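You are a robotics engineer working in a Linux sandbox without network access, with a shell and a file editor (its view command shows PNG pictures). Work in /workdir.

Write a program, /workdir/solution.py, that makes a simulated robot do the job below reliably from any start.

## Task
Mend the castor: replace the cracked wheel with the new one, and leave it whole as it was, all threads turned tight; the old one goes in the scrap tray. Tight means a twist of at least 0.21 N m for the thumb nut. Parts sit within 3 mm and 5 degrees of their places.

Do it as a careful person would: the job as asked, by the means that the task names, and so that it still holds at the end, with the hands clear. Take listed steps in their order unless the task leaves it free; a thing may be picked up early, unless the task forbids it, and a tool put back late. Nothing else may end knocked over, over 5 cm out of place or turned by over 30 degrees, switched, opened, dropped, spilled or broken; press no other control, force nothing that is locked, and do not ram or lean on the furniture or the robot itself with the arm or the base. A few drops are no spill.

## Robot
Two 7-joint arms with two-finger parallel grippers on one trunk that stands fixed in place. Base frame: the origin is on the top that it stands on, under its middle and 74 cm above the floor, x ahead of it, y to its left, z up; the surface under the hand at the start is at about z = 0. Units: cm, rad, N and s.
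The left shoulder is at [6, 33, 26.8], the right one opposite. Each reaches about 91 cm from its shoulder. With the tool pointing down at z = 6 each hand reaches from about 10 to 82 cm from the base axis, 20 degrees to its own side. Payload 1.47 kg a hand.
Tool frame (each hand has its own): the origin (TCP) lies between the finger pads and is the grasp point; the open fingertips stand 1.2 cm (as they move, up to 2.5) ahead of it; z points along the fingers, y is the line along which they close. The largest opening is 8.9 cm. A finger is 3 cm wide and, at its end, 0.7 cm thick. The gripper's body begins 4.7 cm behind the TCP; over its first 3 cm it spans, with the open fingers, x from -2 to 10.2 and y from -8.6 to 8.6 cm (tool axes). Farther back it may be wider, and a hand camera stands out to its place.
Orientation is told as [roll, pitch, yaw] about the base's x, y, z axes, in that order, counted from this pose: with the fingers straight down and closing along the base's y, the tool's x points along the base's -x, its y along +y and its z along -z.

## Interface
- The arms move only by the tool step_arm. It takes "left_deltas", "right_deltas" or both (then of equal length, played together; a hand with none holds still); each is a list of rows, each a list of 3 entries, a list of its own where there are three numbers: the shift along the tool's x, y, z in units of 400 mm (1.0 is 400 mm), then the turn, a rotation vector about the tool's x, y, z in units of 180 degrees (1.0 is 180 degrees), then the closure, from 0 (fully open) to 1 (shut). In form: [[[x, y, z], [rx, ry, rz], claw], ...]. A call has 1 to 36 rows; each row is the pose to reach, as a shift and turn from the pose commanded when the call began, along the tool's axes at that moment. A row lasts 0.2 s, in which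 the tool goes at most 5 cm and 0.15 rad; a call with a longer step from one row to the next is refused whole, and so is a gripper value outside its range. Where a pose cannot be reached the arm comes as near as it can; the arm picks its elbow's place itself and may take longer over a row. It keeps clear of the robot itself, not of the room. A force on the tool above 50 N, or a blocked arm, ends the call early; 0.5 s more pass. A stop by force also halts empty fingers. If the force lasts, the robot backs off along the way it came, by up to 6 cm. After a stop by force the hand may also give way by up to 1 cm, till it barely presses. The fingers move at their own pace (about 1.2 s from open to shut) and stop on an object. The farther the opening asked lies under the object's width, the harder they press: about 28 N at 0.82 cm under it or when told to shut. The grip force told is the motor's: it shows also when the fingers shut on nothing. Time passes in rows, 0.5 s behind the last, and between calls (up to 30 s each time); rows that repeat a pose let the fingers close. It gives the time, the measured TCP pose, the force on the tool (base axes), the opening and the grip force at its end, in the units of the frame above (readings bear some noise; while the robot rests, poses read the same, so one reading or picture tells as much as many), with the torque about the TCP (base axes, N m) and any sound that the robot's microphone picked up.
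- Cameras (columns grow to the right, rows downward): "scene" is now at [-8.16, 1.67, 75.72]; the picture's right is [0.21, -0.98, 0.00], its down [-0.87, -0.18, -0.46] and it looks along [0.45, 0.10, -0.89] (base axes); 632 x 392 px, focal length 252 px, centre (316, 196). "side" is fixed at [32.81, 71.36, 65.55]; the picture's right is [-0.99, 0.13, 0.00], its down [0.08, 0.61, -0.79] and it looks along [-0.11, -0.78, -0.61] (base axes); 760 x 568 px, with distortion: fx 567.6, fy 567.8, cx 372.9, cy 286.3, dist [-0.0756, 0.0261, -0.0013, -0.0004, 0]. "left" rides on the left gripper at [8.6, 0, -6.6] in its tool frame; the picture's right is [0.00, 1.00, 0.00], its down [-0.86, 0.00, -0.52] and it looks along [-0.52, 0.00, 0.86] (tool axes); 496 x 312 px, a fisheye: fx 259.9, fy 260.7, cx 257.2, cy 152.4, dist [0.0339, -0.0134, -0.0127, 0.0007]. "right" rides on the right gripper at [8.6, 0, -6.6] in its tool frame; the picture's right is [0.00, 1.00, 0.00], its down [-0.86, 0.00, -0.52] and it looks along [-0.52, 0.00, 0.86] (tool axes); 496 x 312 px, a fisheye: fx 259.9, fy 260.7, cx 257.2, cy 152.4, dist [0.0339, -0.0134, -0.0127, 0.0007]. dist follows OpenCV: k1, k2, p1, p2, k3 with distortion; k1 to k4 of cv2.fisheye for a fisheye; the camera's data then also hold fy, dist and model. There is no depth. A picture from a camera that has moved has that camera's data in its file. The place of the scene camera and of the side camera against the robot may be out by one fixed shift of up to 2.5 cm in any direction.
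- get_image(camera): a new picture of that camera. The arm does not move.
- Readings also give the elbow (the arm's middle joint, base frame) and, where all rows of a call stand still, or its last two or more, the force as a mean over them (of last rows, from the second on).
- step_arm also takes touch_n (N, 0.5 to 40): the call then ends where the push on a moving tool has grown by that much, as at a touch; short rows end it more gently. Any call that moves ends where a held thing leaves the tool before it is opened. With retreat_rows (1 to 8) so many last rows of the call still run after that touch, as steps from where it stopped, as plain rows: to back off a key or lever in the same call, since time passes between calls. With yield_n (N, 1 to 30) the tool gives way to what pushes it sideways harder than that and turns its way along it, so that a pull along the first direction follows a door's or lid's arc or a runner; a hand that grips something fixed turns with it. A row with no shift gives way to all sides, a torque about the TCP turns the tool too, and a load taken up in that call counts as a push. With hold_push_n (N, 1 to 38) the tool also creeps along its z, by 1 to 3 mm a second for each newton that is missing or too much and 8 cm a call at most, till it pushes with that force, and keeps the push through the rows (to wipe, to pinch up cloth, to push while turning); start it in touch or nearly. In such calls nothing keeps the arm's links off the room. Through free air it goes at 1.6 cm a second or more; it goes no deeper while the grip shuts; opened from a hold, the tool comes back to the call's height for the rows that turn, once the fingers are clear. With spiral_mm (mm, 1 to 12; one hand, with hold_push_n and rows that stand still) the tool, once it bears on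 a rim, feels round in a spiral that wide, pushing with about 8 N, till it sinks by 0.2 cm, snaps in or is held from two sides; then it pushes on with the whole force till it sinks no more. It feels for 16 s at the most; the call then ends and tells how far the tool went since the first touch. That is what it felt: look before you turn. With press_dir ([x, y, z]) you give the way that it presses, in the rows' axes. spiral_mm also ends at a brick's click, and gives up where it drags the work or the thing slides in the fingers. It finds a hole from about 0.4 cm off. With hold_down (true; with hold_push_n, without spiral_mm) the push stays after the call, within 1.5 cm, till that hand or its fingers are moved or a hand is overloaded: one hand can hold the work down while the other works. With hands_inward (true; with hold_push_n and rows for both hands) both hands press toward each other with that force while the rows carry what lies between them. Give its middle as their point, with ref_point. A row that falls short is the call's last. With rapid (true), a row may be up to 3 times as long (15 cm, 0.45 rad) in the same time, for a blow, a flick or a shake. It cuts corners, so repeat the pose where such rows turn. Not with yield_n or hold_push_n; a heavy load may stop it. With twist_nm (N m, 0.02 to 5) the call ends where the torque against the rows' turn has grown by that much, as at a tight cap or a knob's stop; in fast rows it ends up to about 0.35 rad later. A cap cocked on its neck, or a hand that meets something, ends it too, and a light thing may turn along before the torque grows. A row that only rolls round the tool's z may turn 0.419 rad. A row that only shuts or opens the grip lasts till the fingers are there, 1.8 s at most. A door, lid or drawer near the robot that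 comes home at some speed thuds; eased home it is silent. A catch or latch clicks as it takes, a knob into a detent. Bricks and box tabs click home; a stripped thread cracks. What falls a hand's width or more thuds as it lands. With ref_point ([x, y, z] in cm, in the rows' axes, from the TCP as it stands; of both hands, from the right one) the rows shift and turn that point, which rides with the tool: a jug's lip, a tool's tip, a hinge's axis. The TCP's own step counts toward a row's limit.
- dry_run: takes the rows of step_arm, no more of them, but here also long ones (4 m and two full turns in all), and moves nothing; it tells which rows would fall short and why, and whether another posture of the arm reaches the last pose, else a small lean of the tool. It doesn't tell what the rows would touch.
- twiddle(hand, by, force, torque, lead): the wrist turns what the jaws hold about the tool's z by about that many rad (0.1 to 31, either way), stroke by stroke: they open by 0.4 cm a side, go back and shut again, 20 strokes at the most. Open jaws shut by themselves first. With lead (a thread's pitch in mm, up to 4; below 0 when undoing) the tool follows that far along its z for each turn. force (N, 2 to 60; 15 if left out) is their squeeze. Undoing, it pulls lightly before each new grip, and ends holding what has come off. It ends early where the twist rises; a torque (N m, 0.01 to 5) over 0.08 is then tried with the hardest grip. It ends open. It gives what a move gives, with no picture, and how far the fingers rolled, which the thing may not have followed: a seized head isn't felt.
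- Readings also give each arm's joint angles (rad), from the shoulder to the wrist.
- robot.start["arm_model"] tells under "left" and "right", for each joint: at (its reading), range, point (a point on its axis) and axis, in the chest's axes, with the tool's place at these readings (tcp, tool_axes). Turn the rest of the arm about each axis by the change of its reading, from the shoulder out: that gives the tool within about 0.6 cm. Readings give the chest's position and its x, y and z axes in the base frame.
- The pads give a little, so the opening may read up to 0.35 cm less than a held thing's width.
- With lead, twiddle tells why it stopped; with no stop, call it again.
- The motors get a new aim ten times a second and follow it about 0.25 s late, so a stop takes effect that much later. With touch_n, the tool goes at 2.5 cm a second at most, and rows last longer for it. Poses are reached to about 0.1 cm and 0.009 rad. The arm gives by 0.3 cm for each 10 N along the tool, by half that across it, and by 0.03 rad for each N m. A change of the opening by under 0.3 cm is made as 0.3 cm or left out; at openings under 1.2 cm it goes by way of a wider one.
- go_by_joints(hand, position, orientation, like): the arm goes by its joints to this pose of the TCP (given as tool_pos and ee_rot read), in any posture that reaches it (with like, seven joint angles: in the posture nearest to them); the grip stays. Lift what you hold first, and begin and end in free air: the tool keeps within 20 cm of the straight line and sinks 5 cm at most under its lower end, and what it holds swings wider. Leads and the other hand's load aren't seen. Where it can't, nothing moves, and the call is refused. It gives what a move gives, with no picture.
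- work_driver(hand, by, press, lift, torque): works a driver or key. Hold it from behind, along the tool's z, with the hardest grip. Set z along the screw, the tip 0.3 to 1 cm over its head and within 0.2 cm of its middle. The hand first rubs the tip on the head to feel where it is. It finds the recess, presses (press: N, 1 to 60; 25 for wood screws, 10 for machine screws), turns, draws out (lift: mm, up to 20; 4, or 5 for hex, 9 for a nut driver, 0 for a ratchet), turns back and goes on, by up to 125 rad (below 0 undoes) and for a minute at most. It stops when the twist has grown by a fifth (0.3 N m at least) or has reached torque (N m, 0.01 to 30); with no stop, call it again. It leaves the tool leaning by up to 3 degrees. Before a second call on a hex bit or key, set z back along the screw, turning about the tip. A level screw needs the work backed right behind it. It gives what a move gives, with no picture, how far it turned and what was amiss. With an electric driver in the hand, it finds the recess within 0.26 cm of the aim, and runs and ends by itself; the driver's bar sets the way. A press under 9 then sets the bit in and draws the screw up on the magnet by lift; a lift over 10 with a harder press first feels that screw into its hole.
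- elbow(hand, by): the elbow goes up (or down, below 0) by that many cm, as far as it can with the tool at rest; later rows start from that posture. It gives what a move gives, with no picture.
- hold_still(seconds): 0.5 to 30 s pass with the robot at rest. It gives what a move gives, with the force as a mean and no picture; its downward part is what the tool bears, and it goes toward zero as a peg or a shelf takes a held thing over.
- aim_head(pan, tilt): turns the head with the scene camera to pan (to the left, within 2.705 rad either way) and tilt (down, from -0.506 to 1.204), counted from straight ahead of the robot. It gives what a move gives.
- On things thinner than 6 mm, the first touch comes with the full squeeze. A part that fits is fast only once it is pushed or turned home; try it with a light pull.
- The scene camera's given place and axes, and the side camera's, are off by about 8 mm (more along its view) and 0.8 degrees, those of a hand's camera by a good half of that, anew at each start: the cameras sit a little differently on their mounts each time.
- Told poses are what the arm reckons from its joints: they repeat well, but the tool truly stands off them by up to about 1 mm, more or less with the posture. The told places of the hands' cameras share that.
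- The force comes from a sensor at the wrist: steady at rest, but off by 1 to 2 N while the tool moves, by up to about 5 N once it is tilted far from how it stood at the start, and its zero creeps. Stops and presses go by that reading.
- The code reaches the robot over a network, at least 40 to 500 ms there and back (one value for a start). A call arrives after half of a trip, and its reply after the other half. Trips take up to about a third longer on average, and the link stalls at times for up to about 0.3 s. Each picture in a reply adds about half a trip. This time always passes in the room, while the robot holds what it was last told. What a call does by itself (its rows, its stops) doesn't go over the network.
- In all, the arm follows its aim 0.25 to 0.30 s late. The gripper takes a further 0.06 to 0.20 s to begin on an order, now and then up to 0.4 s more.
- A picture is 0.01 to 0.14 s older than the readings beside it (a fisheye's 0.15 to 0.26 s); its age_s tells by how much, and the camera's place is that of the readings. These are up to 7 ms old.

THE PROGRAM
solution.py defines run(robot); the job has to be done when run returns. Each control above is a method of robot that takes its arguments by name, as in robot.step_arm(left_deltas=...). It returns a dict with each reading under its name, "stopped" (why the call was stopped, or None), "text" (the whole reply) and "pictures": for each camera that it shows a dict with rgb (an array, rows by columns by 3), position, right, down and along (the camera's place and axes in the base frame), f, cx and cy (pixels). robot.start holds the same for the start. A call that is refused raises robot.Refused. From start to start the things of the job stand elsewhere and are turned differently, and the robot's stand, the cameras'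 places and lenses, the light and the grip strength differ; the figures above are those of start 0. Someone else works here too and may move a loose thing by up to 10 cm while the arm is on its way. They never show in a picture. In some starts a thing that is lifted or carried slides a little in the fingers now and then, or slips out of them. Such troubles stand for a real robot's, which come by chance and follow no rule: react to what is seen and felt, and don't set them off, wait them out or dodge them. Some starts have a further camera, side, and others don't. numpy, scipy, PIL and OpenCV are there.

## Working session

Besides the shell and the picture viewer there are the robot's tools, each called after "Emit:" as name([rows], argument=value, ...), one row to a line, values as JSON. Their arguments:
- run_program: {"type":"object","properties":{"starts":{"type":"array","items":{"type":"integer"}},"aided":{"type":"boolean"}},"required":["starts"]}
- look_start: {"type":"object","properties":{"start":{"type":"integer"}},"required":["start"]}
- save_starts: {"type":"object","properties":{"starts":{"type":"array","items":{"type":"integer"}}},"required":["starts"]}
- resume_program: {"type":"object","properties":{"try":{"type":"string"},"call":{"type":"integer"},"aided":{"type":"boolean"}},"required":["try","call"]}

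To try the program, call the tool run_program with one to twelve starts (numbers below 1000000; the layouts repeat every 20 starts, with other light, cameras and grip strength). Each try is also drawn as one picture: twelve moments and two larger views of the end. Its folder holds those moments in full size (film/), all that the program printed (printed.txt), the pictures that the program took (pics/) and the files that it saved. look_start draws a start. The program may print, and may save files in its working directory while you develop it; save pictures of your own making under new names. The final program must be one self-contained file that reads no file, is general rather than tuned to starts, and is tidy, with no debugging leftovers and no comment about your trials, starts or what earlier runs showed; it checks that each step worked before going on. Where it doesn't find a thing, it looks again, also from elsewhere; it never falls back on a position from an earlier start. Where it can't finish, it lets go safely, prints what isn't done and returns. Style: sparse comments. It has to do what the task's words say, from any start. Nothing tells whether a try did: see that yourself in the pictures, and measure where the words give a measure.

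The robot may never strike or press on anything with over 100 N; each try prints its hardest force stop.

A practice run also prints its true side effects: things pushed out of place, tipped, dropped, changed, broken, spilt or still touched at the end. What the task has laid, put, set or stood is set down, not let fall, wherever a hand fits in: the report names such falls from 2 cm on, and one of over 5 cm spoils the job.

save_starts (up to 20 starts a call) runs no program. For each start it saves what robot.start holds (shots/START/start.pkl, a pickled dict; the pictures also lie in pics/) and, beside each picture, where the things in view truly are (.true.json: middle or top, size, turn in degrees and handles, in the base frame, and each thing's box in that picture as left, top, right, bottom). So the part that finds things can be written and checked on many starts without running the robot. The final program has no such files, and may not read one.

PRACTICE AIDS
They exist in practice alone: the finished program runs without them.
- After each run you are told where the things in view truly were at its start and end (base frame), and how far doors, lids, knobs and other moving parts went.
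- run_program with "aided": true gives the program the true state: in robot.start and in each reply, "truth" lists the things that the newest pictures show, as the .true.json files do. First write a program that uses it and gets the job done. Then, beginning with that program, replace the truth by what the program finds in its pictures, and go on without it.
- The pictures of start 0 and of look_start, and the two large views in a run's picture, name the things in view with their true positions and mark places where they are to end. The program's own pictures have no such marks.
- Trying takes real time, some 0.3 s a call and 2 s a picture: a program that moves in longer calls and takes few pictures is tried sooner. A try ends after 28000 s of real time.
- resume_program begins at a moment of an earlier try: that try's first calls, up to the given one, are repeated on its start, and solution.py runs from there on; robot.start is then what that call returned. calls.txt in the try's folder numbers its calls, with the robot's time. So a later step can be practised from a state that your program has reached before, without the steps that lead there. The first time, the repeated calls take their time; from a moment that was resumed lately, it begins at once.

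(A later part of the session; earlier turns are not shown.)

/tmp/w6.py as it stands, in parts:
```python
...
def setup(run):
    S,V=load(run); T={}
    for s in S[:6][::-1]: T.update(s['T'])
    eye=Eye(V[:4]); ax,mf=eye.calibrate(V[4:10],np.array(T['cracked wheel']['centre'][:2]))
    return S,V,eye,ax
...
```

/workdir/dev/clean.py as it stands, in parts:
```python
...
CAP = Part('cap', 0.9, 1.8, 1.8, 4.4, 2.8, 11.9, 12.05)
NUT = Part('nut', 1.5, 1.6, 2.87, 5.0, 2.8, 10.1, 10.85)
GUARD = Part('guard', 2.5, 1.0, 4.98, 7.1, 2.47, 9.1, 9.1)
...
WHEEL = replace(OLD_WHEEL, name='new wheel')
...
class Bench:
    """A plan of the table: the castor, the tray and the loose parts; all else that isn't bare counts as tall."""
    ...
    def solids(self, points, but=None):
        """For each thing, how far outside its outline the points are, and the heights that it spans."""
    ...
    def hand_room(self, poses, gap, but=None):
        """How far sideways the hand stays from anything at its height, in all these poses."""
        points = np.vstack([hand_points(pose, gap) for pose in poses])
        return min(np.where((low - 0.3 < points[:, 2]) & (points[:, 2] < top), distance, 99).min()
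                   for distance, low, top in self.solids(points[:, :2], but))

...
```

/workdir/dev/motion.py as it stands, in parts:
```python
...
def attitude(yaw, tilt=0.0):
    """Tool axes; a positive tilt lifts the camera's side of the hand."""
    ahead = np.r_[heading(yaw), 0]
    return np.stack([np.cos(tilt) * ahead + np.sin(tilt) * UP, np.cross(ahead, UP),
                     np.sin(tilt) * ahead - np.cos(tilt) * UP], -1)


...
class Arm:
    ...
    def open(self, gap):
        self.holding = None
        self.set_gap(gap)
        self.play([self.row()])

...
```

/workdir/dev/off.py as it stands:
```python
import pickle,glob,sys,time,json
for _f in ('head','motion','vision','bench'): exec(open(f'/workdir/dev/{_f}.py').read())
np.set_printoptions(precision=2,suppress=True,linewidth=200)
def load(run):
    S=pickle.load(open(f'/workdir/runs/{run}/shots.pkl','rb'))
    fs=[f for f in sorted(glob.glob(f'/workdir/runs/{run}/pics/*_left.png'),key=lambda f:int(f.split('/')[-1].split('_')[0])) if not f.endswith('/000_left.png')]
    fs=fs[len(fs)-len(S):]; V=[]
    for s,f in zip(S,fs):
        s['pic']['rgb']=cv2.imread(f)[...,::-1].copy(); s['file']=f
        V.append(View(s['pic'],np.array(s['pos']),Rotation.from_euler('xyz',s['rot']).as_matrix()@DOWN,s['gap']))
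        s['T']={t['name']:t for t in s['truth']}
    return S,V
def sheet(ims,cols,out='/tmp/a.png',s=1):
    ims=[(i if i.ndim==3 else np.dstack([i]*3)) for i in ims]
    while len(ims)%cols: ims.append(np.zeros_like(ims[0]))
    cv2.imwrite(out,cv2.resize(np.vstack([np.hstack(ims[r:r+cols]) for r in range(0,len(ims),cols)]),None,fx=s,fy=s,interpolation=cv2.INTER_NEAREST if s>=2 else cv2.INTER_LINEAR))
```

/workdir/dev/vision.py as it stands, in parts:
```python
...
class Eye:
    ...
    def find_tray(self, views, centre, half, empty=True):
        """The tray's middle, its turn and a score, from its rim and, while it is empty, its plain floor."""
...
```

```bash
cd /workdir && cat dev/log.py dev/ex19.py dev/ev.sh /tmp/story.sh /tmp/c.sh /tmp/ed.py /tmp/w6.py; ls; ls tries 2>/dev/null | tail -20
```

```text
import pickle, traceback
np.set_printoptions(precision=2, suppress=True, linewidth=200)
SHOTS, DEPTH, CALLS = [], [0], [0]
def NOTE(*a):
    with open('log.txt', 'a') as f: f.write(' '.join(str(x) for x in a) + '\n')
class Proxy:
    def __init__(self, robot): self._r = robot; self.start = robot.start; self.Refused = robot.Refused; self.T = {}; self.last = robot.start
    def __getattr__(self, name):
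        fn = getattr(self._r, name)
        def call(**kw):
            CALLS[0] += 1
            try: r = fn(**kw)
            except self.Refused as e: NOTE(f'  [{CALLS[0]}] REFUSED', name, e); raise
            tr = r.get('truth') or []
            ch = ''
            for t in tr:
                if 'centre' in t:
                    key = (t['centre'], t.get('tilt'))
                    if self.T.get(t['name']) != key: ch += f" T:{t['name']}{t['centre']}t{t.get('tilt')}y{t.get('yaw')}"
                    self.T[t['name']] = key
            if name == 'get_image':
                l = self.last
                SHOTS.append(dict(call=CALLS[0], pic={k: v for k, v in r['pictures']['left'].items() if k != 'rgb'}, truth=tr, pos=l['left_tool_pos'], rot=l['left_ee_rot'], gap=l['left_finger_gap']))
                pickle.dump(SHOTS, open('shots.pkl', 'wb')); NOTE(f'  [{CALLS[0]}] pic {len(SHOTS) - 1}', ch)
            elif name == 'dry_run': NOTE(f'  [{CALLS[0]}] dry', r['text'][:140].replace('\n', ' '))
            else:
                self.last = r
                extra = [l[:150] for l in r['text'].split('\n') if not l.startswith(('left_', 'right_', 'clock', 'chest', 'head pan', 'right joints allow', 'left joints allow', 'taken', 'truth'))]
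                rows = kw.get('left_deltas') or []; opts = {k: v for k, v in kw.items() if not k.endswith('deltas')}
                NOTE(f"  [{CALLS[0]}] t={r['clock']:.0f} n={len(rows)} p={r['left_tool_pos']} r={r['left_ee_rot']} F={r['left_contact_force']} Mz={r['left_moment'][2]} gap={r['left_finger_gap']} j7={r['left_joint angles'][6]} j3={r['left_joint angles'][2]} j5={r['left_joint angles'][4]} ez={r['left_elbow'][2]} {opts or ''} {' | '.join(extra)}{ch}")
            return r
        return call
def brief(v):
    if isinstance(v, Part): return v.name
    if isinstance(v, View): return 'view'
    if isinstance(v, (list, tuple)): return '(' + ','.join(brief(x) for x in v) + ')'
    if isinstance(v, float): return f'{v:.2f}'
    return getattr(v, '__name__', None) or str(v)
def trace(cls, names):
    for n in names:
        def wrap_(fn, n=n):
            def g(self, *a, **k):
                if cls is Job: NOTE('#' * (DEPTH[0] + 1), n, *[brief(x) for x in a])
                DEPTH[0] += 1
                try: v = fn(self, *a, **k)
                except Exception as e:
                    NOTE('!' * DEPTH[0], n, repr(e)); raise
                finally: DEPTH[0] -= 1
                if v is not None and n != 'survey': NOTE('=' * (DEPTH[0] + 1), n, *([brief(x) for x in a[1:2]] if cls is Eye else []), '->', brief(v))
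                return v
            return g
        setattr(cls, n, wrap_(getattr(cls, n)))
trace(Job, [n for n, f in vars(Job).items() if callable(f) and n not in ('__init__', 'travel', 'way_to', 'on_axle', 'reaches', 'choose')])
trace(Eye, ['find_tray', 'calibrate'])
trace(Bench, ['free_spot'])
_run = run
def run(robot):
    try: _run(Proxy(robot))
    except Exception: NOTE(traceback.format_exc()); raise


_job_run = run
def run(robot):
    """Lets the guard and each wheel go once, on the high part of its way, and then goes on with the job."""
    todo = {OLD_WHEEL, WHEEL, GUARD}
    plain = Job.travel
    def travel(self, goal, rest=2):
        arm = self.arm; part = arm.holding
        if part in todo:
            todo.discard(part)
            rng = np.random.default_rng(int(1e4 * self.axle.sum()) % 9973 + len(todo))
            way = self.bench.carrying_routes(arm.pose, arm.unwound(goal), part)[0]
            way = arm.steps(way, 1.0)
            high = np.flatnonzero((way[:, 2] - part.grip > 6) & (np.linalg.norm(way[:, :2] - self.axle, axis=1) > 1 + 5.5 * (part is not GUARD)))
            if not len(high): return plain(self, goal, rest)
            k = int(rng.choice(high)); arm.follow(way[:k + 1])
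            arm.holding = None; arm.set_gap(part.opening)
            arm.go(at(way[min(k + 2, len(way) - 1)], arm.pos[2], arm.yaw), step=0.7, rest=6)
            NOTE('! injected', part.name, (way[k, :3] - np.r_[self.axle, part.grip]).round(1))
            raise Astray('let go')
        plain(self, goal, rest)
    Job.travel = travel
    _job_run(robot)
#!/bin/sh
for d in /workdir/runs/$1_start*; do echo "== $(basename $d): $(tail -1 $d/printed.txt | cut -c1-50) spirals $(grep -c spiral_mm $d/log.txt) resets $(grep -c go_by_joints $d/calls.txt)"; grep "left the tool\|^!\|REFUSED\|out of reach, appr\|thud\|crack\b\|Error\|leant" $d/log.txt | grep -v "^!!.*left the fingers" | sed -e 's/ r=\[[^]]*\]//' -e 's/; the commanded pose[^T]*/ /' -e 's/ Mz=[^ ]*//' -e 's/ j7=.* ez=[^ ]*//' -e 's/ F=\[[^]]*\]//' -e 's/stopped in row [0-9]* (left hand)//' | uniq | cut -c1-${2:-200}; done
#!/bin/sh
grep -n -o "^! injected.*\|heard: thud.*\|left the tool.*\|^#* level.*\|^#* turn_part.*\|^=* confirm.*\|^=* grab.*\|^=* inspect.*\|^!!!!* .*Trouble.*\|^!!!!* .*Astray('the.*\|passed its limit.*\|^=* find_tray -> (.*" /workdir/runs/$1/log.txt | sed -e 's/; the commanded pose[^T]*/ /' -e 's/[=#]\+ //' | cut -c1-${2:-120}
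#!/bin/sh
sed -e 's/ r=\[[^]]*\]//' -e 's/; the commanded pose[^T]*/ /' -e 's/ Mz=[^ ]*//' -e 's/stopped in row [0-9]* (left hand)//' -e 's/the force on the tool changed by as much as was asked/TOUCH/' | cut -c1-${1:-190}
def sub(f,a,b,n=1):
    f='/workdir/dev/'+f; s=open(f).read(); assert s.count(a)>=1,(f,a); assert n==0 or s.count(a)==n,(f,a,s.count(a)); open(f,'w').write(s.replace(a,b))
def between(f,a,b,new):
    f='/workdir/dev/'+f; s=open(f).read(); assert s.count(a)==1,(a,s.count(a)); i=s.index(a); j=s.index(b,i+1) if b else len(s); open(f,'w').write(s[:i]+new+s[j:])
exec(open('/workdir/dev/drops.py').read())
def setup(run):
    S,V=load(run); T={}
    for s in S[:6][::-1]: T.update(s['T'])
    eye=Eye(V[:4]); ax,mf=eye.calibrate(V[4:10],np.array(T['cracked wheel']['centre'][:2]))
    return S,V,eye,ax
if __name__=='__main__':
  ims=[]
  for run,P,name in (('029_start16',(14.1,16.4,5),'w'),('029_start13',(52.8,-2.2,2.3),'w'),('029_start18',(31,7.8,2.5),'g')):
    S,V,eye,ax=setup(run); P=np.array(P)
    near=[i for i,s in enumerate(S) if i>14 and np.linalg.norm(np.array(s['pos'][:2])-P[:2])<(3.5 if name=='w' else 1.2)][:4]
    print(run,[(i,S[i]['pos']) for i in near],[(t['name'],t['centre'],t['tilt']) for t in S[near[0]]['truth'] if 'tilt' in t and np.linalg.norm(t['centre']-P)<4])
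    if name=='w':
        c,a,s=eye.find_wheel([V[i] for i in near],P+[1,1,-2]); print((c-P).round(2),a,s)
    ims+=[crop(eye,V[i],P,9 if name=='w' else 5,220) for i in near]+[np.zeros((220,220,3),np.uint8)]*(4-len(near))
  sheet(ims,4)
__pycache__
dev
pics
runs
shots
solution.py
start0
```

```bash
cd /workdir && cat dev/drops.py; python3 -c "
import json
for t in json.load(open('start0/pics/000_scene.true.json')): print(t)
" | cut -c1-260; grep -n "^#\|^=\|^!" runs/031_start17/log.txt | sed -n 1,90p | cut -c1-150
```

```text
exec(open('/workdir/dev/off.py').read()); exec(open('/workdir/dev/job.py').read())
import os
def cases(runs='019'):
    for d in sorted(glob.glob(f'/workdir/runs/{runs}_start*')):
        if not os.path.exists(d+'/drops.pkl'): continue
        run=os.path.basename(d); S,V=load(run); T={}
        for s in S[:6][::-1]: T.update(s['T'])
        eye=Eye(V[:4]); ax,mf=eye.calibrate(V[4:10],np.array(T['cracked wheel']['centre'][:2]))
        tr,turn,_=eye.find_tray(V[:4],(38,0),55); b=Bench(eye,V[:4],ax,np.array(T['new wheel']['centre'][:2]),tr,turn)
        for c in pickle.load(open(d+'/drops.pkl','rb')):
            part=[p for p in LOOKS if p.name==c['part']][0]; i,j,k=c['shots']
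            b.fitted={p for p in LOOKS if p.name in c['fitted']}
            yield run,part,eye,b,V[i:j],V[j:k],c['truth'],c['slip']
def crop(eye,v,P,half=2.6,n=110):
    uv=v.pixels(np.array(P,float),eye.mount); s=half*260/np.linalg.norm(P-v.origin)
    M=np.array([[2*s/n,0,uv[0]-s],[0,2*s/n,uv[1]-s]])
    return cv2.warpAffine(v.picture['rgb'][...,::-1].copy(),M,(n,n),flags=cv2.INTER_CUBIC|cv2.WARP_INVERSE_MAP)
1:# look_round
4:## survey (((42,28),40,1.00),((30,8),40,0.00),((28,-18),40,0.00),((36,-4),40,2.60))
17:## calibrate [33.03 -0.92]
31:=== calibrate [33.03 -0.92] -> ([32.9   0.13],0.17)
32:== find_tray [38.  0.] -> ([33.2 30. ],1.57,0.79)
33:## axle_yaw
34:== axle_yaw -> 0.69
35:# park cap
36:== free_spot -> [ 22. -13.]
37:## carry cap deliver
38:### take cap
39:#### take_off cap
40:##### feel_axle
41:###### grip_on_axle cap 2.26
43:####### grasp cap [32.9   0.13 14.7   2.26  0.  ]
48:======= grasp -> True
52:###### grasp cap [32.88  0.12 14.7   0.69  0.  ]
55:====== grasp -> True
57:##### pull_cap
63:##### lift_off cap
65:===== lift_off -> True
66:### set_down cap [ 22. -13.]
73:# park nut
74:== free_spot -> [ 37. -16.]
75:## carry nut deliver
76:### take nut
77:#### take_off nut
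78:##### unscrew
79:###### grip_on_axle nut -0.44
81:####### grasp nut [32.89  0.1  12.9  -0.44  0.  ]
85:======= grasp -> True
87:###### held_fast
91:====== held_fast -> True
92:###### regrip_nut -2.85 13.01
101:###### held_fast
105:====== held_fast -> True
106:###### regrip_nut -2.85 13.12
115:###### held_fast
119:====== held_fast -> True
120:###### regrip_nut -2.85 13.24
129:###### held_fast
133:====== held_fast -> True
134:###### regrip_nut -2.85 13.35
142:###### held_fast
146:====== held_fast -> True
147:###### regrip_nut -2.85 13.46
156:###### held_fast
160:====== held_fast -> True
161:###### regrip_nut -2.85 13.58
169:###### held_fast
174:====== held_fast -> False
175:###### lift_off nut
177:====== lift_off -> True
178:### set_down nut [ 37. -16.]
185:# park guard
186:== free_spot -> [55. 29.]
187:## carry guard deliver
188:### take guard
189:#### take_off guard
190:##### grip_on_axle guard
193:###### grasp guard [32.89  0.1  11.57  0.69  0.  ]
196:====== grasp -> True
197:##### lift_off guard
199:===== lift_off -> True
200:### set_down guard [55. 29.]
204:! injected guard [ 3.5  4.5 11. ]
205:!!! set_down Astray('let go')
207:### take guard
208:#### retrieve guard
209:##### locate guard ()
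210:###### views_round [37.04  5.49] 22
223:====== views_round -> (view,view,view,view)
224:###### sweep (view,view,view,view) guard [37.04  5.49] 32 0.25 (0.00,2.20,7.50,10.10,9.10) () None
225:====== sweep -> ([44.27  4.57],0.00,0.97)
226:###### confirm guard [44.27  4.57] 0.00 ()
227:####### views_round [44.27  4.57] 11.00
240:======= views_round -> (view,view,view,view)
241:####### sweep (view,view,view,view) guard [44.27  4.57] 2.50 0.12 [-2.4 -2.1 -1.8 -1.5 -1.2 -0.9 -0.6 -0.3  0.   0.3  0.6  0.9  1.2  1.5  1.8  2.1
242:======= sweep -> ([44.3   4.62],0.00,0.98)
243:====== confirm -> ([44.3   4.62],0.00,[0. 0. 1.])
244:===== locate -> ([44.3   4.62],0.00,[0. 0. 1.])
245:##### recover_small guard [44.3   4.62] 0.00
246:###### inspect guard [44.3   4.62]
247:####### views_round [44.3   4.62] 4.00
260:======= views_round -> (view,view,view,view)
261:####### sweep (view,view,view,view) guard [44.3   4.62] 5 0.10 (-0.30,0.00,0.30,2.00)
262:======= sweep -> ([44.28  4.63],0.00,0.98)
263:====== inspect -> ([44.28  4.73],[0. 0. 1.])
264:===== recover_small -> True
265:#### pick guardTraceback (most recent call last):
  File "<string>", line 3, in <module>
    for t in json.load(open('start0/pics/000_scene.true.json')): print(t)
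                       ~~~~^^^^^^^^^^^^^^^^^^^^^^^^^^^^^^^^^^^
FileNotFoundError: [Errno 2] No such file or directory: 'start0/pics/000_scene.true.json'
```

View /workdir/start0/pics/000_side.png

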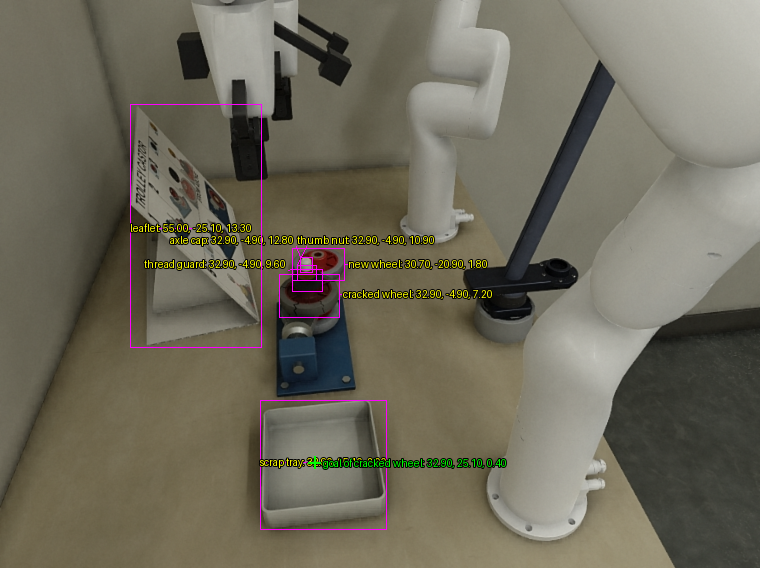

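```bash
cd /workdir && n=$(grep -n "retrieve cap" runs/031_start17/log.txt | head -1 | cut -d: -f1); sed -n "$((n-6)),\$p" runs/031_start17/log.txt | grep -v "pic \|dry " | grep -n "^#\|^=\|^!\|TOUCH\|as was asked\|T:axle" | grep -v "views_round\|sweep" | /tmp/c.sh 210 | head -60
```

```text
1:##### slide_on cap
2:  [531] t=1007 n=14 p=[38.86, -4.98, 11.58] F=[0.0, -0.4, -0.1] gap=0.0 j7=-1.637 j3=2.454 j5=0.272 ez=53.31  : the held thing left the tool T:axle cap[45.0, 1.4, 0.9]t0y-126.0
3:!!!!! slide_on Astray('the cap left the fingers')
5:##### take cap
6:###### retrieve cap
7:####### locate cap ()
16:######## confirm cap [44.94  1.5 ] 0.00 ()
25:======== confirm -> ([44.9   1.56],0.00,[0. 0. 1.])
26:======= locate -> ([44.9   1.56],0.00,[0. 0. 1.])
27:####### recover_small cap [44.9   1.56] 0.00
28:######## inspect cap [44.9   1.56]
37:======== inspect -> ([45.01  1.42],[-0. -0. -1.])
38:######## tilting_place cap [45.01  1.42] -0.36
39:======== tilting_place -> [52. 20.]
40:######## grab cap [45.01  1.42] 0.00
41:######### grips cap [45.01  1.42] 0.00 [0. 0. 1.]
42:========= grips -> ([44.78  1.83  3.21  2.07  0.5 ])
46:  [574] t=1086 n=14 p=[44.65, 2.15, 3.97] F=[1.3, 0.4, 0.3] gap=4.37 j7=-0.665 j3=0.728 j5=0.093 ez=52.01 {'touch_n': 4} : TOUCH T:new wheel[32.8, 0.1, 7.2]t0y164.0
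48:  [576] t=1089 n=1 p=[44.52, 2.23, 4.15] F=[0.4, 0.1, 1.1] gap=0.0 j7=-0.661 j3=0.733 j5=0.093 ez=52.11   T:axle cap[45.2, 1.2, 0.9]t0y-126.0
51:======== grab -> False
52:======= recover_small -> False
53:####### locate cap ()
62:######## confirm cap [45.23  1.25] 0.00 ()
71:======== confirm -> ([45.16  1.29],0.00,[0. 0. 1.])
72:======= locate -> ([45.16  1.29],0.00,[0. 0. 1.])
73:####### recover_small cap [45.16  1.29] 0.00
74:######## inspect cap [45.16  1.29]
83:======== inspect -> ([45.3   1.19],[-0. -0. -1.])
84:######## tilting_place cap [45.3   1.19] -0.36
85:======== tilting_place -> [52. 20.]
86:######## grab cap [45.3   1.19] 0.00
87:######### grips cap [45.3   1.19] 0.00 [0. 0. 1.]
88:========= grips -> ([44.9   0.85  3.21  0.69 -0.55])
92:  [620] t=1174 n=14 p=[44.46, 0.37, 4.31] F=[-0.2, -1.0, -0.2] gap=4.37 j7=-1.197 j3=2.503 j5=-0.405 ez=49.9 {'touch_n': 4} : TOUCH 
97:======== grab -> False
98:======= recover_small -> False
99:####### locate cap ()
108:######## confirm cap [45.22  1.25] 0.00 ()
117:======== confirm -> ([45.18  1.29],0.00,[0. 0. 1.])
118:======= locate -> ([45.18  1.29],0.00,[0. 0. 1.])
119:####### recover_small cap [45.18  1.29] 0.00
120:######## inspect cap [45.18  1.29]
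129:======== inspect -> ([45.23  1.16],[-0. -0. -1.])
130:######## tilting_place cap [45.23  1.16] -0.36
131:======== tilting_place -> [52. 20.]
132:######## grab cap [45.23  1.16] 0.00
133:######### grips cap [45.23  1.16] 0.00 [0. 0. 1.]
134:========= grips -> ([44.83  0.83  3.21  0.69 -0.55])
138:  [666] t=1259 n=14 p=[44.01, 0.05, 4.95] F=[0.5, -0.4, 0.5] gap=4.41 j7=-1.185 j3=2.515 j5=-0.426 ez=50.39 {'touch_n': 4} : TOUCH T:new wheel[32.9, 0.1, 7.2]t1y165.0
143:======== grab -> False
144:======= recover_small -> False
145:####### locate cap ([45.18  1.29])
154:######## confirm cap [28.71  4.53] 0.00 ([45.18  1.29])
165:######## confirm cap [39.6  23.92] 2.20 ([45.18  1.29],[28.71  4.53])
177:======== confirm -> ([39.39 23.13],2.80,[0. 0. 1.])
178:======= locate -> ([39.39 23.13],2.80,[0. 0. 1.])
179:####### recover_small cap [39.39 23.13] 2.80
180:######## tilting_place cap [39.39 23.13] -0.36
181:======== tilting_place -> [49. 29.]
182:######## grab cap [39.39 23.13] 2.80
```

```bash
cd /workdir && n=$(grep -n "pick nut" runs/031_start9/log.txt | head -1 | cut -d: -f1); sed -n "$n,\$p" runs/031_start9/log.txt | grep -v "dry " | head -75 | /tmp/c.sh 170
```

```text
#### pick nut
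##### grips nut [ 9.58 -7.18]
===== grips -> ([ 9.98 -7.52  3.22  2.45 -0.55])
  [195] t=346 n=18 p=[10.03, -7.54, 29.46] F=[-0.7, 1.8, 0.3] gap=4.99 j7=0.593 j3=0.141 j5=0.281 ez=55.19  
  [196] pic 34 
##### sweep (view) nut [ 9.58 -7.18] 3 0.08 (0.00)
===== sweep -> ([ 9.58 -7.18],0.00,0.00)
!!!! pick Astray('the nut is not as it was left')
!!! take Astray('the nut is not as it was left')
  [197] t=348 n=1 p=[10.02, -7.53, 29.47] F=[-0.7, 2.0, 0.4] gap=4.99 j7=0.593 j3=0.141 j5=0.281 ez=55.2  
### take nut
#### retrieve nut
##### locate nut ()
###### views_round [10.03 -7.54] 22
  [199] t=353 n=18 p=[9.95, -7.47, 30.2] F=[-0.2, 0.7, 0.7] gap=8.89 j7=2.271 j3=0.379 j5=0.103 ez=56.3  
  [200] pic 35 
  [202] t=357 n=14 p=[10.04, -7.59, 27.86] F=[-0.4, 0.7, 0.2] gap=8.89 j7=0.744 j3=0.208 j5=0.054 ez=56.49  
  [203] pic 36 
  [205] t=362 n=15 p=[10.03, -7.53, 30.2] F=[-0.3, 0.5, 0.4] gap=8.89 j7=-0.81 j3=0.098 j5=0.026 ez=56.48  
  [206] pic 37 
  [208] t=366 n=14 p=[10.1, -7.51, 27.76] F=[-0.3, 0.8, 0.6] gap=8.89 j7=-2.347 j3=-0.068 j5=-0.016 ez=56.49  
  [209] pic 38 
====== views_round -> (view,view,view,view)
###### sweep (view,view,view,view) nut [10.03 -7.54] 32 0.25 (0.00,2.20,7.50,10.10,10.85) () None
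====== sweep -> ([ 9.69 -7.24],0.00,0.93)
###### confirm nut [ 9.69 -7.24] 0.00 ()
####### views_round [ 9.69 -7.24] 11.00
  [211] t=369 n=3 p=[9.64, -7.3, 30.22] F=[-0.7, 0.5, 0.3] gap=8.89 j7=-2.347 j3=-0.058 j5=-0.014 ez=56.49  
  [212] pic 39 
  [214] t=374 n=14 p=[9.71, -7.22, 30.25] F=[0.0, 0.5, 0.2] gap=8.89 j7=-0.806 j3=0.082 j5=0.017 ez=56.5  
  [215] pic 40 
  [217] t=378 n=14 p=[9.65, -7.23, 30.17] F=[0.0, 0.4, 0.4] gap=8.89 j7=0.723 j3=0.272 j5=0.079 ez=56.4  
  [218] pic 41 
  [220] t=383 n=14 p=[9.62, -7.25, 30.25] F=[0.2, 0.6, 0.6] gap=8.89 j7=2.253 j3=0.424 j5=0.119 ez=56.31  
  [221] pic 42 
======= views_round -> (view,view,view,view)
####### sweep (view,view,view,view) nut [ 9.69 -7.24] 2.50 0.12 [-2.4 -2.1 -1.8 -1.5 -1.2 -0.9 -0.6 -0.3  0.   0.3  0.6  0.9  1.2  1.5  1.8  2.1  2.4] ()
======= sweep -> ([ 9.68 -7.25],0.00,0.96)
====== confirm -> ([ 9.68 -7.25],0.00,[0. 0. 1.])
===== locate -> ([ 9.68 -7.25],0.00,[0. 0. 1.])
##### recover_small nut [ 9.68 -7.25] 0.00
###### inspect nut [ 9.68 -7.25]
####### views_round [ 9.68 -7.25] 4.00
  [223] t=386 n=3 p=[9.78, -7.25, 30.26] F=[0.0, 0.6, 0.4] gap=8.89 j7=2.258 j3=0.424 j5=0.119 ez=56.28  
  [224] pic 43 
  [226] t=390 n=14 p=[9.66, -7.21, 30.24] F=[-0.3, 0.8, 0.3] gap=8.89 j7=0.73 j3=0.25 j5=0.066 ez=56.4  
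  [227] pic 44 
  [229] t=395 n=14 p=[9.69, -7.31, 30.22] F=[0.0, 0.9, 0.5] gap=8.89 j7=-0.806 j3=0.079 j5=0.017 ez=56.5  
  [230] pic 45 
  [232] t=399 n=14 p=[9.69, -7.21, 30.23] F=[-0.3, 0.6, 0.3] gap=8.89 j7=-2.347 j3=-0.035 j5=-0.012 ez=56.5  
  [233] pic 46 
======= views_round -> (view,view,view,view)
####### sweep (view,view,view,view) nut [ 9.68 -7.25] 5 0.10 (-0.30,0.00,0.30,0.70)
======= sweep -> ([ 9.69 -7.24],0.00,0.96)
====== inspect -> ([ 9.57 -7.18],[0. 0. 1.])
===== recover_small -> True
#### pick nut
##### grips nut [ 9.57 -7.18]
===== grips -> ([ 9.97 -7.52  3.22  2.44 -0.55])
  [235] t=406 n=22 p=[9.64, -7.24, 30.24] F=[-0.2, 0.5, 0.5] gap=4.99 j7=0.489 j3=0.215 j5=0.056 ez=56.41  
  [236] t=409 n=8 p=[10.01, -7.56, 29.48] F=[-1.0, 2.1, 0.3] gap=4.99 j7=0.585 j3=0.155 j5=0.288 ez=55.2  
  [237] pic 47 
##### sweep (view) nut [ 9.57 -7.18] 3 0.08 (0.00)
===== sweep -> ([ 9.57 -7.18],0.00,0.00)
!!!! pick Astray('the nut is not as it was left')
!!! take Astray('the nut is not as it was left')
  [238] t=410 n=1 p=[10.01, -7.55, 29.49] F=[-1.0, 1.9, 0.3] gap=4.99 j7=0.585 j3=0.155 j5=0.288 ez=55.21  
### take nut
#### retrieve nut
##### locate nut ()
###### views_round [10.01 -7.56] 22
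  [240] t=415 n=18 p=[10.03, -7.52, 30.21] F=[-0.3, 0.6, 0.4] gap=8.89 j7=2.267 j3=0.387 j5=0.105 ez=56.39  
  [241] pic 48 
  [243] t=419 n=14 p=[9.98, -7.54, 27.79] F=[-0.1, 0.5, 0.4] gap=8.89 j7=0.749 j3=0.222 j5=0.052 ez=56.49  
  [244] pic 49 
```

```bash
cd /workdir && grep -v "pic " runs/031_start7/log.txt | tail -42 | /tmp/c.sh 260; cat dev/benches.py dev/off.py
```

```text
  [258] dry every row is in reach
  [259] t=460 n=14 p=[13.05, 18.72, 17.04] F=[-0.6, 0.1, 0.6] gap=8.86 j7=-1.82 j3=-2.396 j5=0.799 ez=22.4  
  [261] dry every row is in reach
  [262] t=466 n=24 p=[13.07, 18.79, 24.8] F=[-0.5, -0.2, 0.2] gap=8.86 j7=0.712 j3=-2.656 j5=0.649 ez=21.78  
  [263] t=469 n=15 p=[13.09, 18.79, 22.0] F=[-0.7, 0.0, 0.7] gap=8.86 j7=2.463 j3=-2.595 j5=0.709 ez=18.9  
======= views_round -> (view,view,view,view)
====== confirm -> ([13.04 18.6 ],0.17,[ 0.01 -0.    1.  ])
===== locate -> ([13.04 18.6 ],0.17,[ 0.01 -0.    1.  ])
##### recover_wheel cracked wheel [13.04 18.6 ] 0.17 [ 0.01 -0.    1.  ]
===== recover_wheel -> True
#### pick cracked wheel
##### grips cracked wheel [13.04 18.6 ]
  [265] dry left hand would fall short: row 36 (row 36: joint 1, 2 at its end (1 is at the shoulder); short by 1.1 cm and 0.0 rad; another posture of th
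  [266] dry every row is in reach
===== grips -> ([13.07 18.08  5.27  1.63 -0.55])
  [267] t=476 n=22 p=[13.06, 18.81, 24.74] F=[-0.7, 0.4, 0.5] gap=5.65 j7=-0.089 j3=-2.604 j5=0.621 ez=26.98  
  [268] t=480 n=17 p=[13.11, 18.06, 10.78] F=[-0.7, 0.6, -0.1] gap=5.65 j7=-1.335 j3=-1.801 j5=0.873 ez=24.31  
##### sweep (view) cracked wheel [13.04 18.6 ] 3 0.08 (0.00)
===== sweep -> ([13.01 18.56],0.00,0.86)
##### grasp cracked wheel [13.04 18.04  5.27  1.63 -0.55]
  [270] t=484 n=12 p=[13.1, 17.98, 5.3] F=[-0.5, 0.2, 0.2] gap=5.65 j7=-1.358 j3=-1.607 j5=1.119 ez=17.3 {'touch_n': 7} 
  [271] t=485 n=1 p=[13.01, 18.07, 5.3] F=[-0.3, 0.4, 0.3] gap=5.65 j7=-1.368 j3=-1.607 j5=1.124 ez=16.54  
  [272] t=486 n=1 p=[13.01, 18.07, 5.3] F=[0.7, 0.5, 1.2] gap=3.31 j7=-1.367 j3=-1.607 j5=1.124 ez=16.5   T:cracked wheel[13.0, 18.6, 1.8]t0y-75.0
===== grasp -> True
### set_down cracked wheel [28.4 34.8] 0.40
  [273] dry left hand would fall short: row 4 (row 4: the arm would meet the robot's body; short by 1.8 cm and 0.07 rad; another posture of the arm reac
  [274] dry left hand would fall short: row 5 (row 5: the arm would meet the robot's body; short by 1.3 cm and 0.087 rad; another posture of the arm rea
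  [275] dry left hand would fall short: row 5 (row 5: the arm would meet the robot's body; short by 0.6 cm and 0.035 rad; another posture of the arm rea
  [276] dry left hand would fall short: row 4 (row 4: the arm would meet the robot's body; short by 1.2 cm and 0.035 rad; another posture of the arm rea
  [277] dry left hand would fall short: row 6 (row 6: the arm would meet the robot's body; short by 1.6 cm and 0.122 rad; another posture of the arm rea
  [278] dry left hand would fall short: row 5 (row 5: the arm would meet the robot's body; short by 2.2 cm and 0.14 rad; another posture of the arm reac
  [279] dry left hand would fall short: row 7 (row 7: the arm would meet the robot's body; short by 1.0 cm and 0.0 rad; another posture of the arm reach
  [280] dry left hand would fall short: row 5 (row 5: the arm would meet the robot's body; short by 0.6 cm and 0.052 rad; another posture of the arm rea
  [281] dry every row is in reach
  [282] dry every row is in reach
  [283] t=491 n=23 p=[16.17, 21.63, 9.36] F=[-0.5, 0.2, -1.4] gap=3.31 j7=-1.148 j3=-1.775 j5=0.918 ez=25.39  left hand out of reach, approached as far as the arm can: row 6 (row 6: the arm would meet the robot's body; short by 1.5 cm and 0.105 rad) T:cracked 
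!!! set_down Trouble('a pose is out of reach')
!! carry Trouble('a pose is out of reach')
! scrap Trouble('a pose is out of reach')
# clear_away
  [284] t=492 n=1 p=[16.16, 21.63, 9.35] F=[-0.3, 0.3, 0.3] gap=5.76 j7=-1.148 j3=-1.775 j5=0.918 ez=25.39   T:cracked wheel[15.9, 22.1, 1.8]t0y-39.0
  [285] t=495 n=9 p=[16.12, 21.68, 34.03] F=[-0.3, 0.3, 0.0] gap=5.76 j7=-1.168 j3=-2.374 j5=0.239 ez=39.8  
exec(open('/workdir/dev/off.py').read()); exec(open('/workdir/dev/job.py').read())
import os
def benches():
    for n in range(20):
        ds=[d for d in sorted(glob.glob(f'/workdir/runs/0*_start{n}')) if os.path.exists(d+'/shots.pkl') and d.split('/')[-1][:3] in ('014','015','018','019','020')]
        if not ds: continue
        run=os.path.basename(ds[-1]); S,V=load(run); T={}
        for s in S[:6][::-1]: T.update(s['T'])
        eye=Eye(V[:4]); ax=np.array(T['cracked wheel']['centre'][:2])
        tr,turn,_=eye.find_tray(V[:4],(38,0),55); yield n,Bench(eye,V[:4],ax,np.array(T['new wheel']['centre'][:2]),tr,turn),T
def draw(b,marks=()):
    im=np.dstack([np.clip(b.surface(b.cells)*9+40*(b.surface(b.cells)>0),0,255).astype(np.uint8)]*3)
    for p,c in marks: cv2.circle(im,tuple(int(v) for v in ((np.array(p[:2])-b.cells[0,0])/0.5)[::-1]),2,c,-1)
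    return im[::-1,::-1][60:220,:260].copy()
import pickle,glob,sys,time,json
for _f in ('head','motion','vision','bench'): exec(open(f'/workdir/dev/{_f}.py').read())
np.set_printoptions(precision=2,suppress=True,linewidth=200)
def load(run):
    S=pickle.load(open(f'/workdir/runs/{run}/shots.pkl','rb'))
    fs=[f for f in sorted(glob.glob(f'/workdir/runs/{run}/pics/*_left.png'),key=lambda f:int(f.split('/')[-1].split('_')[0])) if not f.endswith('/000_left.png')]
    fs=fs[len(fs)-len(S):]; V=[]
    for s,f in zip(S,fs):
        s['pic']['rgb']=cv2.imread(f)[...,::-1].copy(); s['file']=f
        V.append(View(s['pic'],np.array(s['pos']),Rotation.from_euler('xyz',s['rot']).as_matrix()@DOWN,s['gap']))
        s['T']={t['name']:t for t in s['truth']}
    return S,V
def sheet(ims,cols,out='/tmp/a.png',s=1):
    ims=[(i if i.ndim==3 else np.dstack([i]*3)) for i in ims]
    while len(ims)%cols: ims.append(np.zeros_like(ims[0]))
    cv2.imwrite(out,cv2.resize(np.vstack([np.hstack(ims[r:r+cols]) for r in range(0,len(ims),cols)]),None,fx=s,fy=s,interpolation=cv2.INTER_NEAREST if s>=2 else cv2.INTER_LINEAR))
```

```bash
cd /workdir && mkdir -p dev/old4 && cp dev/{head,motion,vision,bench,job,log}.py dev/old4/ && cat > /tmp/t1.py <<'E'
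exec(open('/tmp/w6.py').read().split("if __name__")[0])
S,V,eye,ax=setup('031_start17')
tr,turn,_=eye.find_tray(V[:4],(38,0),55)
b=Bench(eye,V[:4],ax,np.array([20,-20]),tr,turn); b.places={}; b.fitted={WHEEL,GUARD,NUT}
import itertools
for pose in ([44.65,2.15,3.97,2.07,.5],[44.46,.37,4.31,.69,-.55],[44.01,.05,4.95,.69,-.55]):
    pose=np.array(pose); print('room',b.hand_room([pose],4.4,CAP))
    rot=attitude(*pose[3:]); hits=[]
    for x,y,z in itertools.product((-3.7,-2,0,2,3.7,6,8),(-7,-6,-5,-4,-3,-2,2,3,4,5,6,7),(-5,-6,-7,-8,-10,-12,-14)):
        p=pose[:3]+rot@[x,y,z]
        for k,(d,lo,top) in enumerate(b.solids(p[None,:2],CAP)):
            if k>1 and d[0]<0.1 and lo-.1<p[2]<top+.1: hits.append((x,y,z,k))
    print(hits[:40])
E
python3 /tmp/t1.py; ls runs/031_start17/film | head -20
```

```text
room -1.2218934657490053
[(-3.7, 5, -5, 5), (-3.7, 6, -5, 5), (-3.7, 7, -5, 5), (-3.7, 7, -5, 8), (-3.7, 7, -6, 8), (-2, 6, -5, 5), (-2, 7, -5, 5), (-2, 7, -5, 8)]
room -1.2937214037854274
[(2, 6, -5, 8), (2, 7, -5, 8), (3.7, 3, -6, 8), (3.7, 4, -5, 8), (3.7, 4, -6, 8), (3.7, 5, -5, 8), (3.7, 5, -6, 8), (3.7, 6, -5, 8), (3.7, 6, -6, 8), (3.7, 6, -8, 12), (3.7, 6, -8, 13), (3.7, 6, -10, 10), (3.7, 6, -10, 11), (3.7, 7, -5, 5), (3.7, 7, -5, 8), (3.7, 7, -6, 8), (3.7, 7, -8, 12), (3.7, 7, -8, 13), (3.7, 7, -10, 10), (3.7, 7, -10, 11), (3.7, 7, -12, 7), (6, 3, -5, 8), (6, 3, -6, 8), (6, 3, -7, 8), (6, 4, -5, 8), (6, 4, -6, 8), (6, 4, -7, 8), (6, 5, -5, 6), (6, 5, -5, 8), (6, 5, -6, 8), (6, 5, -7, 8), (6, 5, -10, 12), (6, 5, -10, 13), (6, 6, -5, 6), (6, 6, -5, 8), (6, 6, -6, 8), (6, 6, -6, 9), (6, 6, -7, 8), (6, 6, -7, 9), (6, 6, -8, 9)]
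room -0.6388986381859789
[(3.7, 3, -5, 8), (3.7, 4, -5, 8), (3.7, 5, -5, 8), (3.7, 5, -8, 12), (3.7, 5, -8, 13), (3.7, 6, -5, 8), (3.7, 6, -8, 12), (3.7, 6, -8, 13), (3.7, 6, -10, 10), (3.7, 6, -10, 11), (3.7, 7, -5, 8), (3.7, 7, -7, 9), (3.7, 7, -8, 12), (3.7, 7, -8, 13), (3.7, 7, -10, 7), (3.7, 7, -10, 10), (3.7, 7, -10, 11), (6, 3, -5, 8), (6, 3, -6, 8), (6, 3, -7, 8), (6, 4, -5, 8), (6, 4, -6, 8), (6, 4, -7, 8), (6, 5, -5, 8), (6, 5, -6, 8), (6, 5, -7, 8), (6, 6, -5, 8), (6, 6, -5, 9), (6, 6, -6, 8), (6, 6, -6, 9), (6, 6, -7, 8), (6, 6, -7, 9), (6, 6, -8, 9), (6, 7, -5, 8), (6, 7, -5, 9), (6, 7, -6, 7), (6, 7, -6, 8), (6, 7, -6, 9), (6, 7, -7, 7), (6, 7, -7, 8)]
00_0s.png
01_55s.png
02_91s.png
03_149s.png
04_209s.png
05_332s.png
06_460s.png
07_672s.png
08_791s.png
09_976s.png
10_1139s.png
11_1383s.png
```

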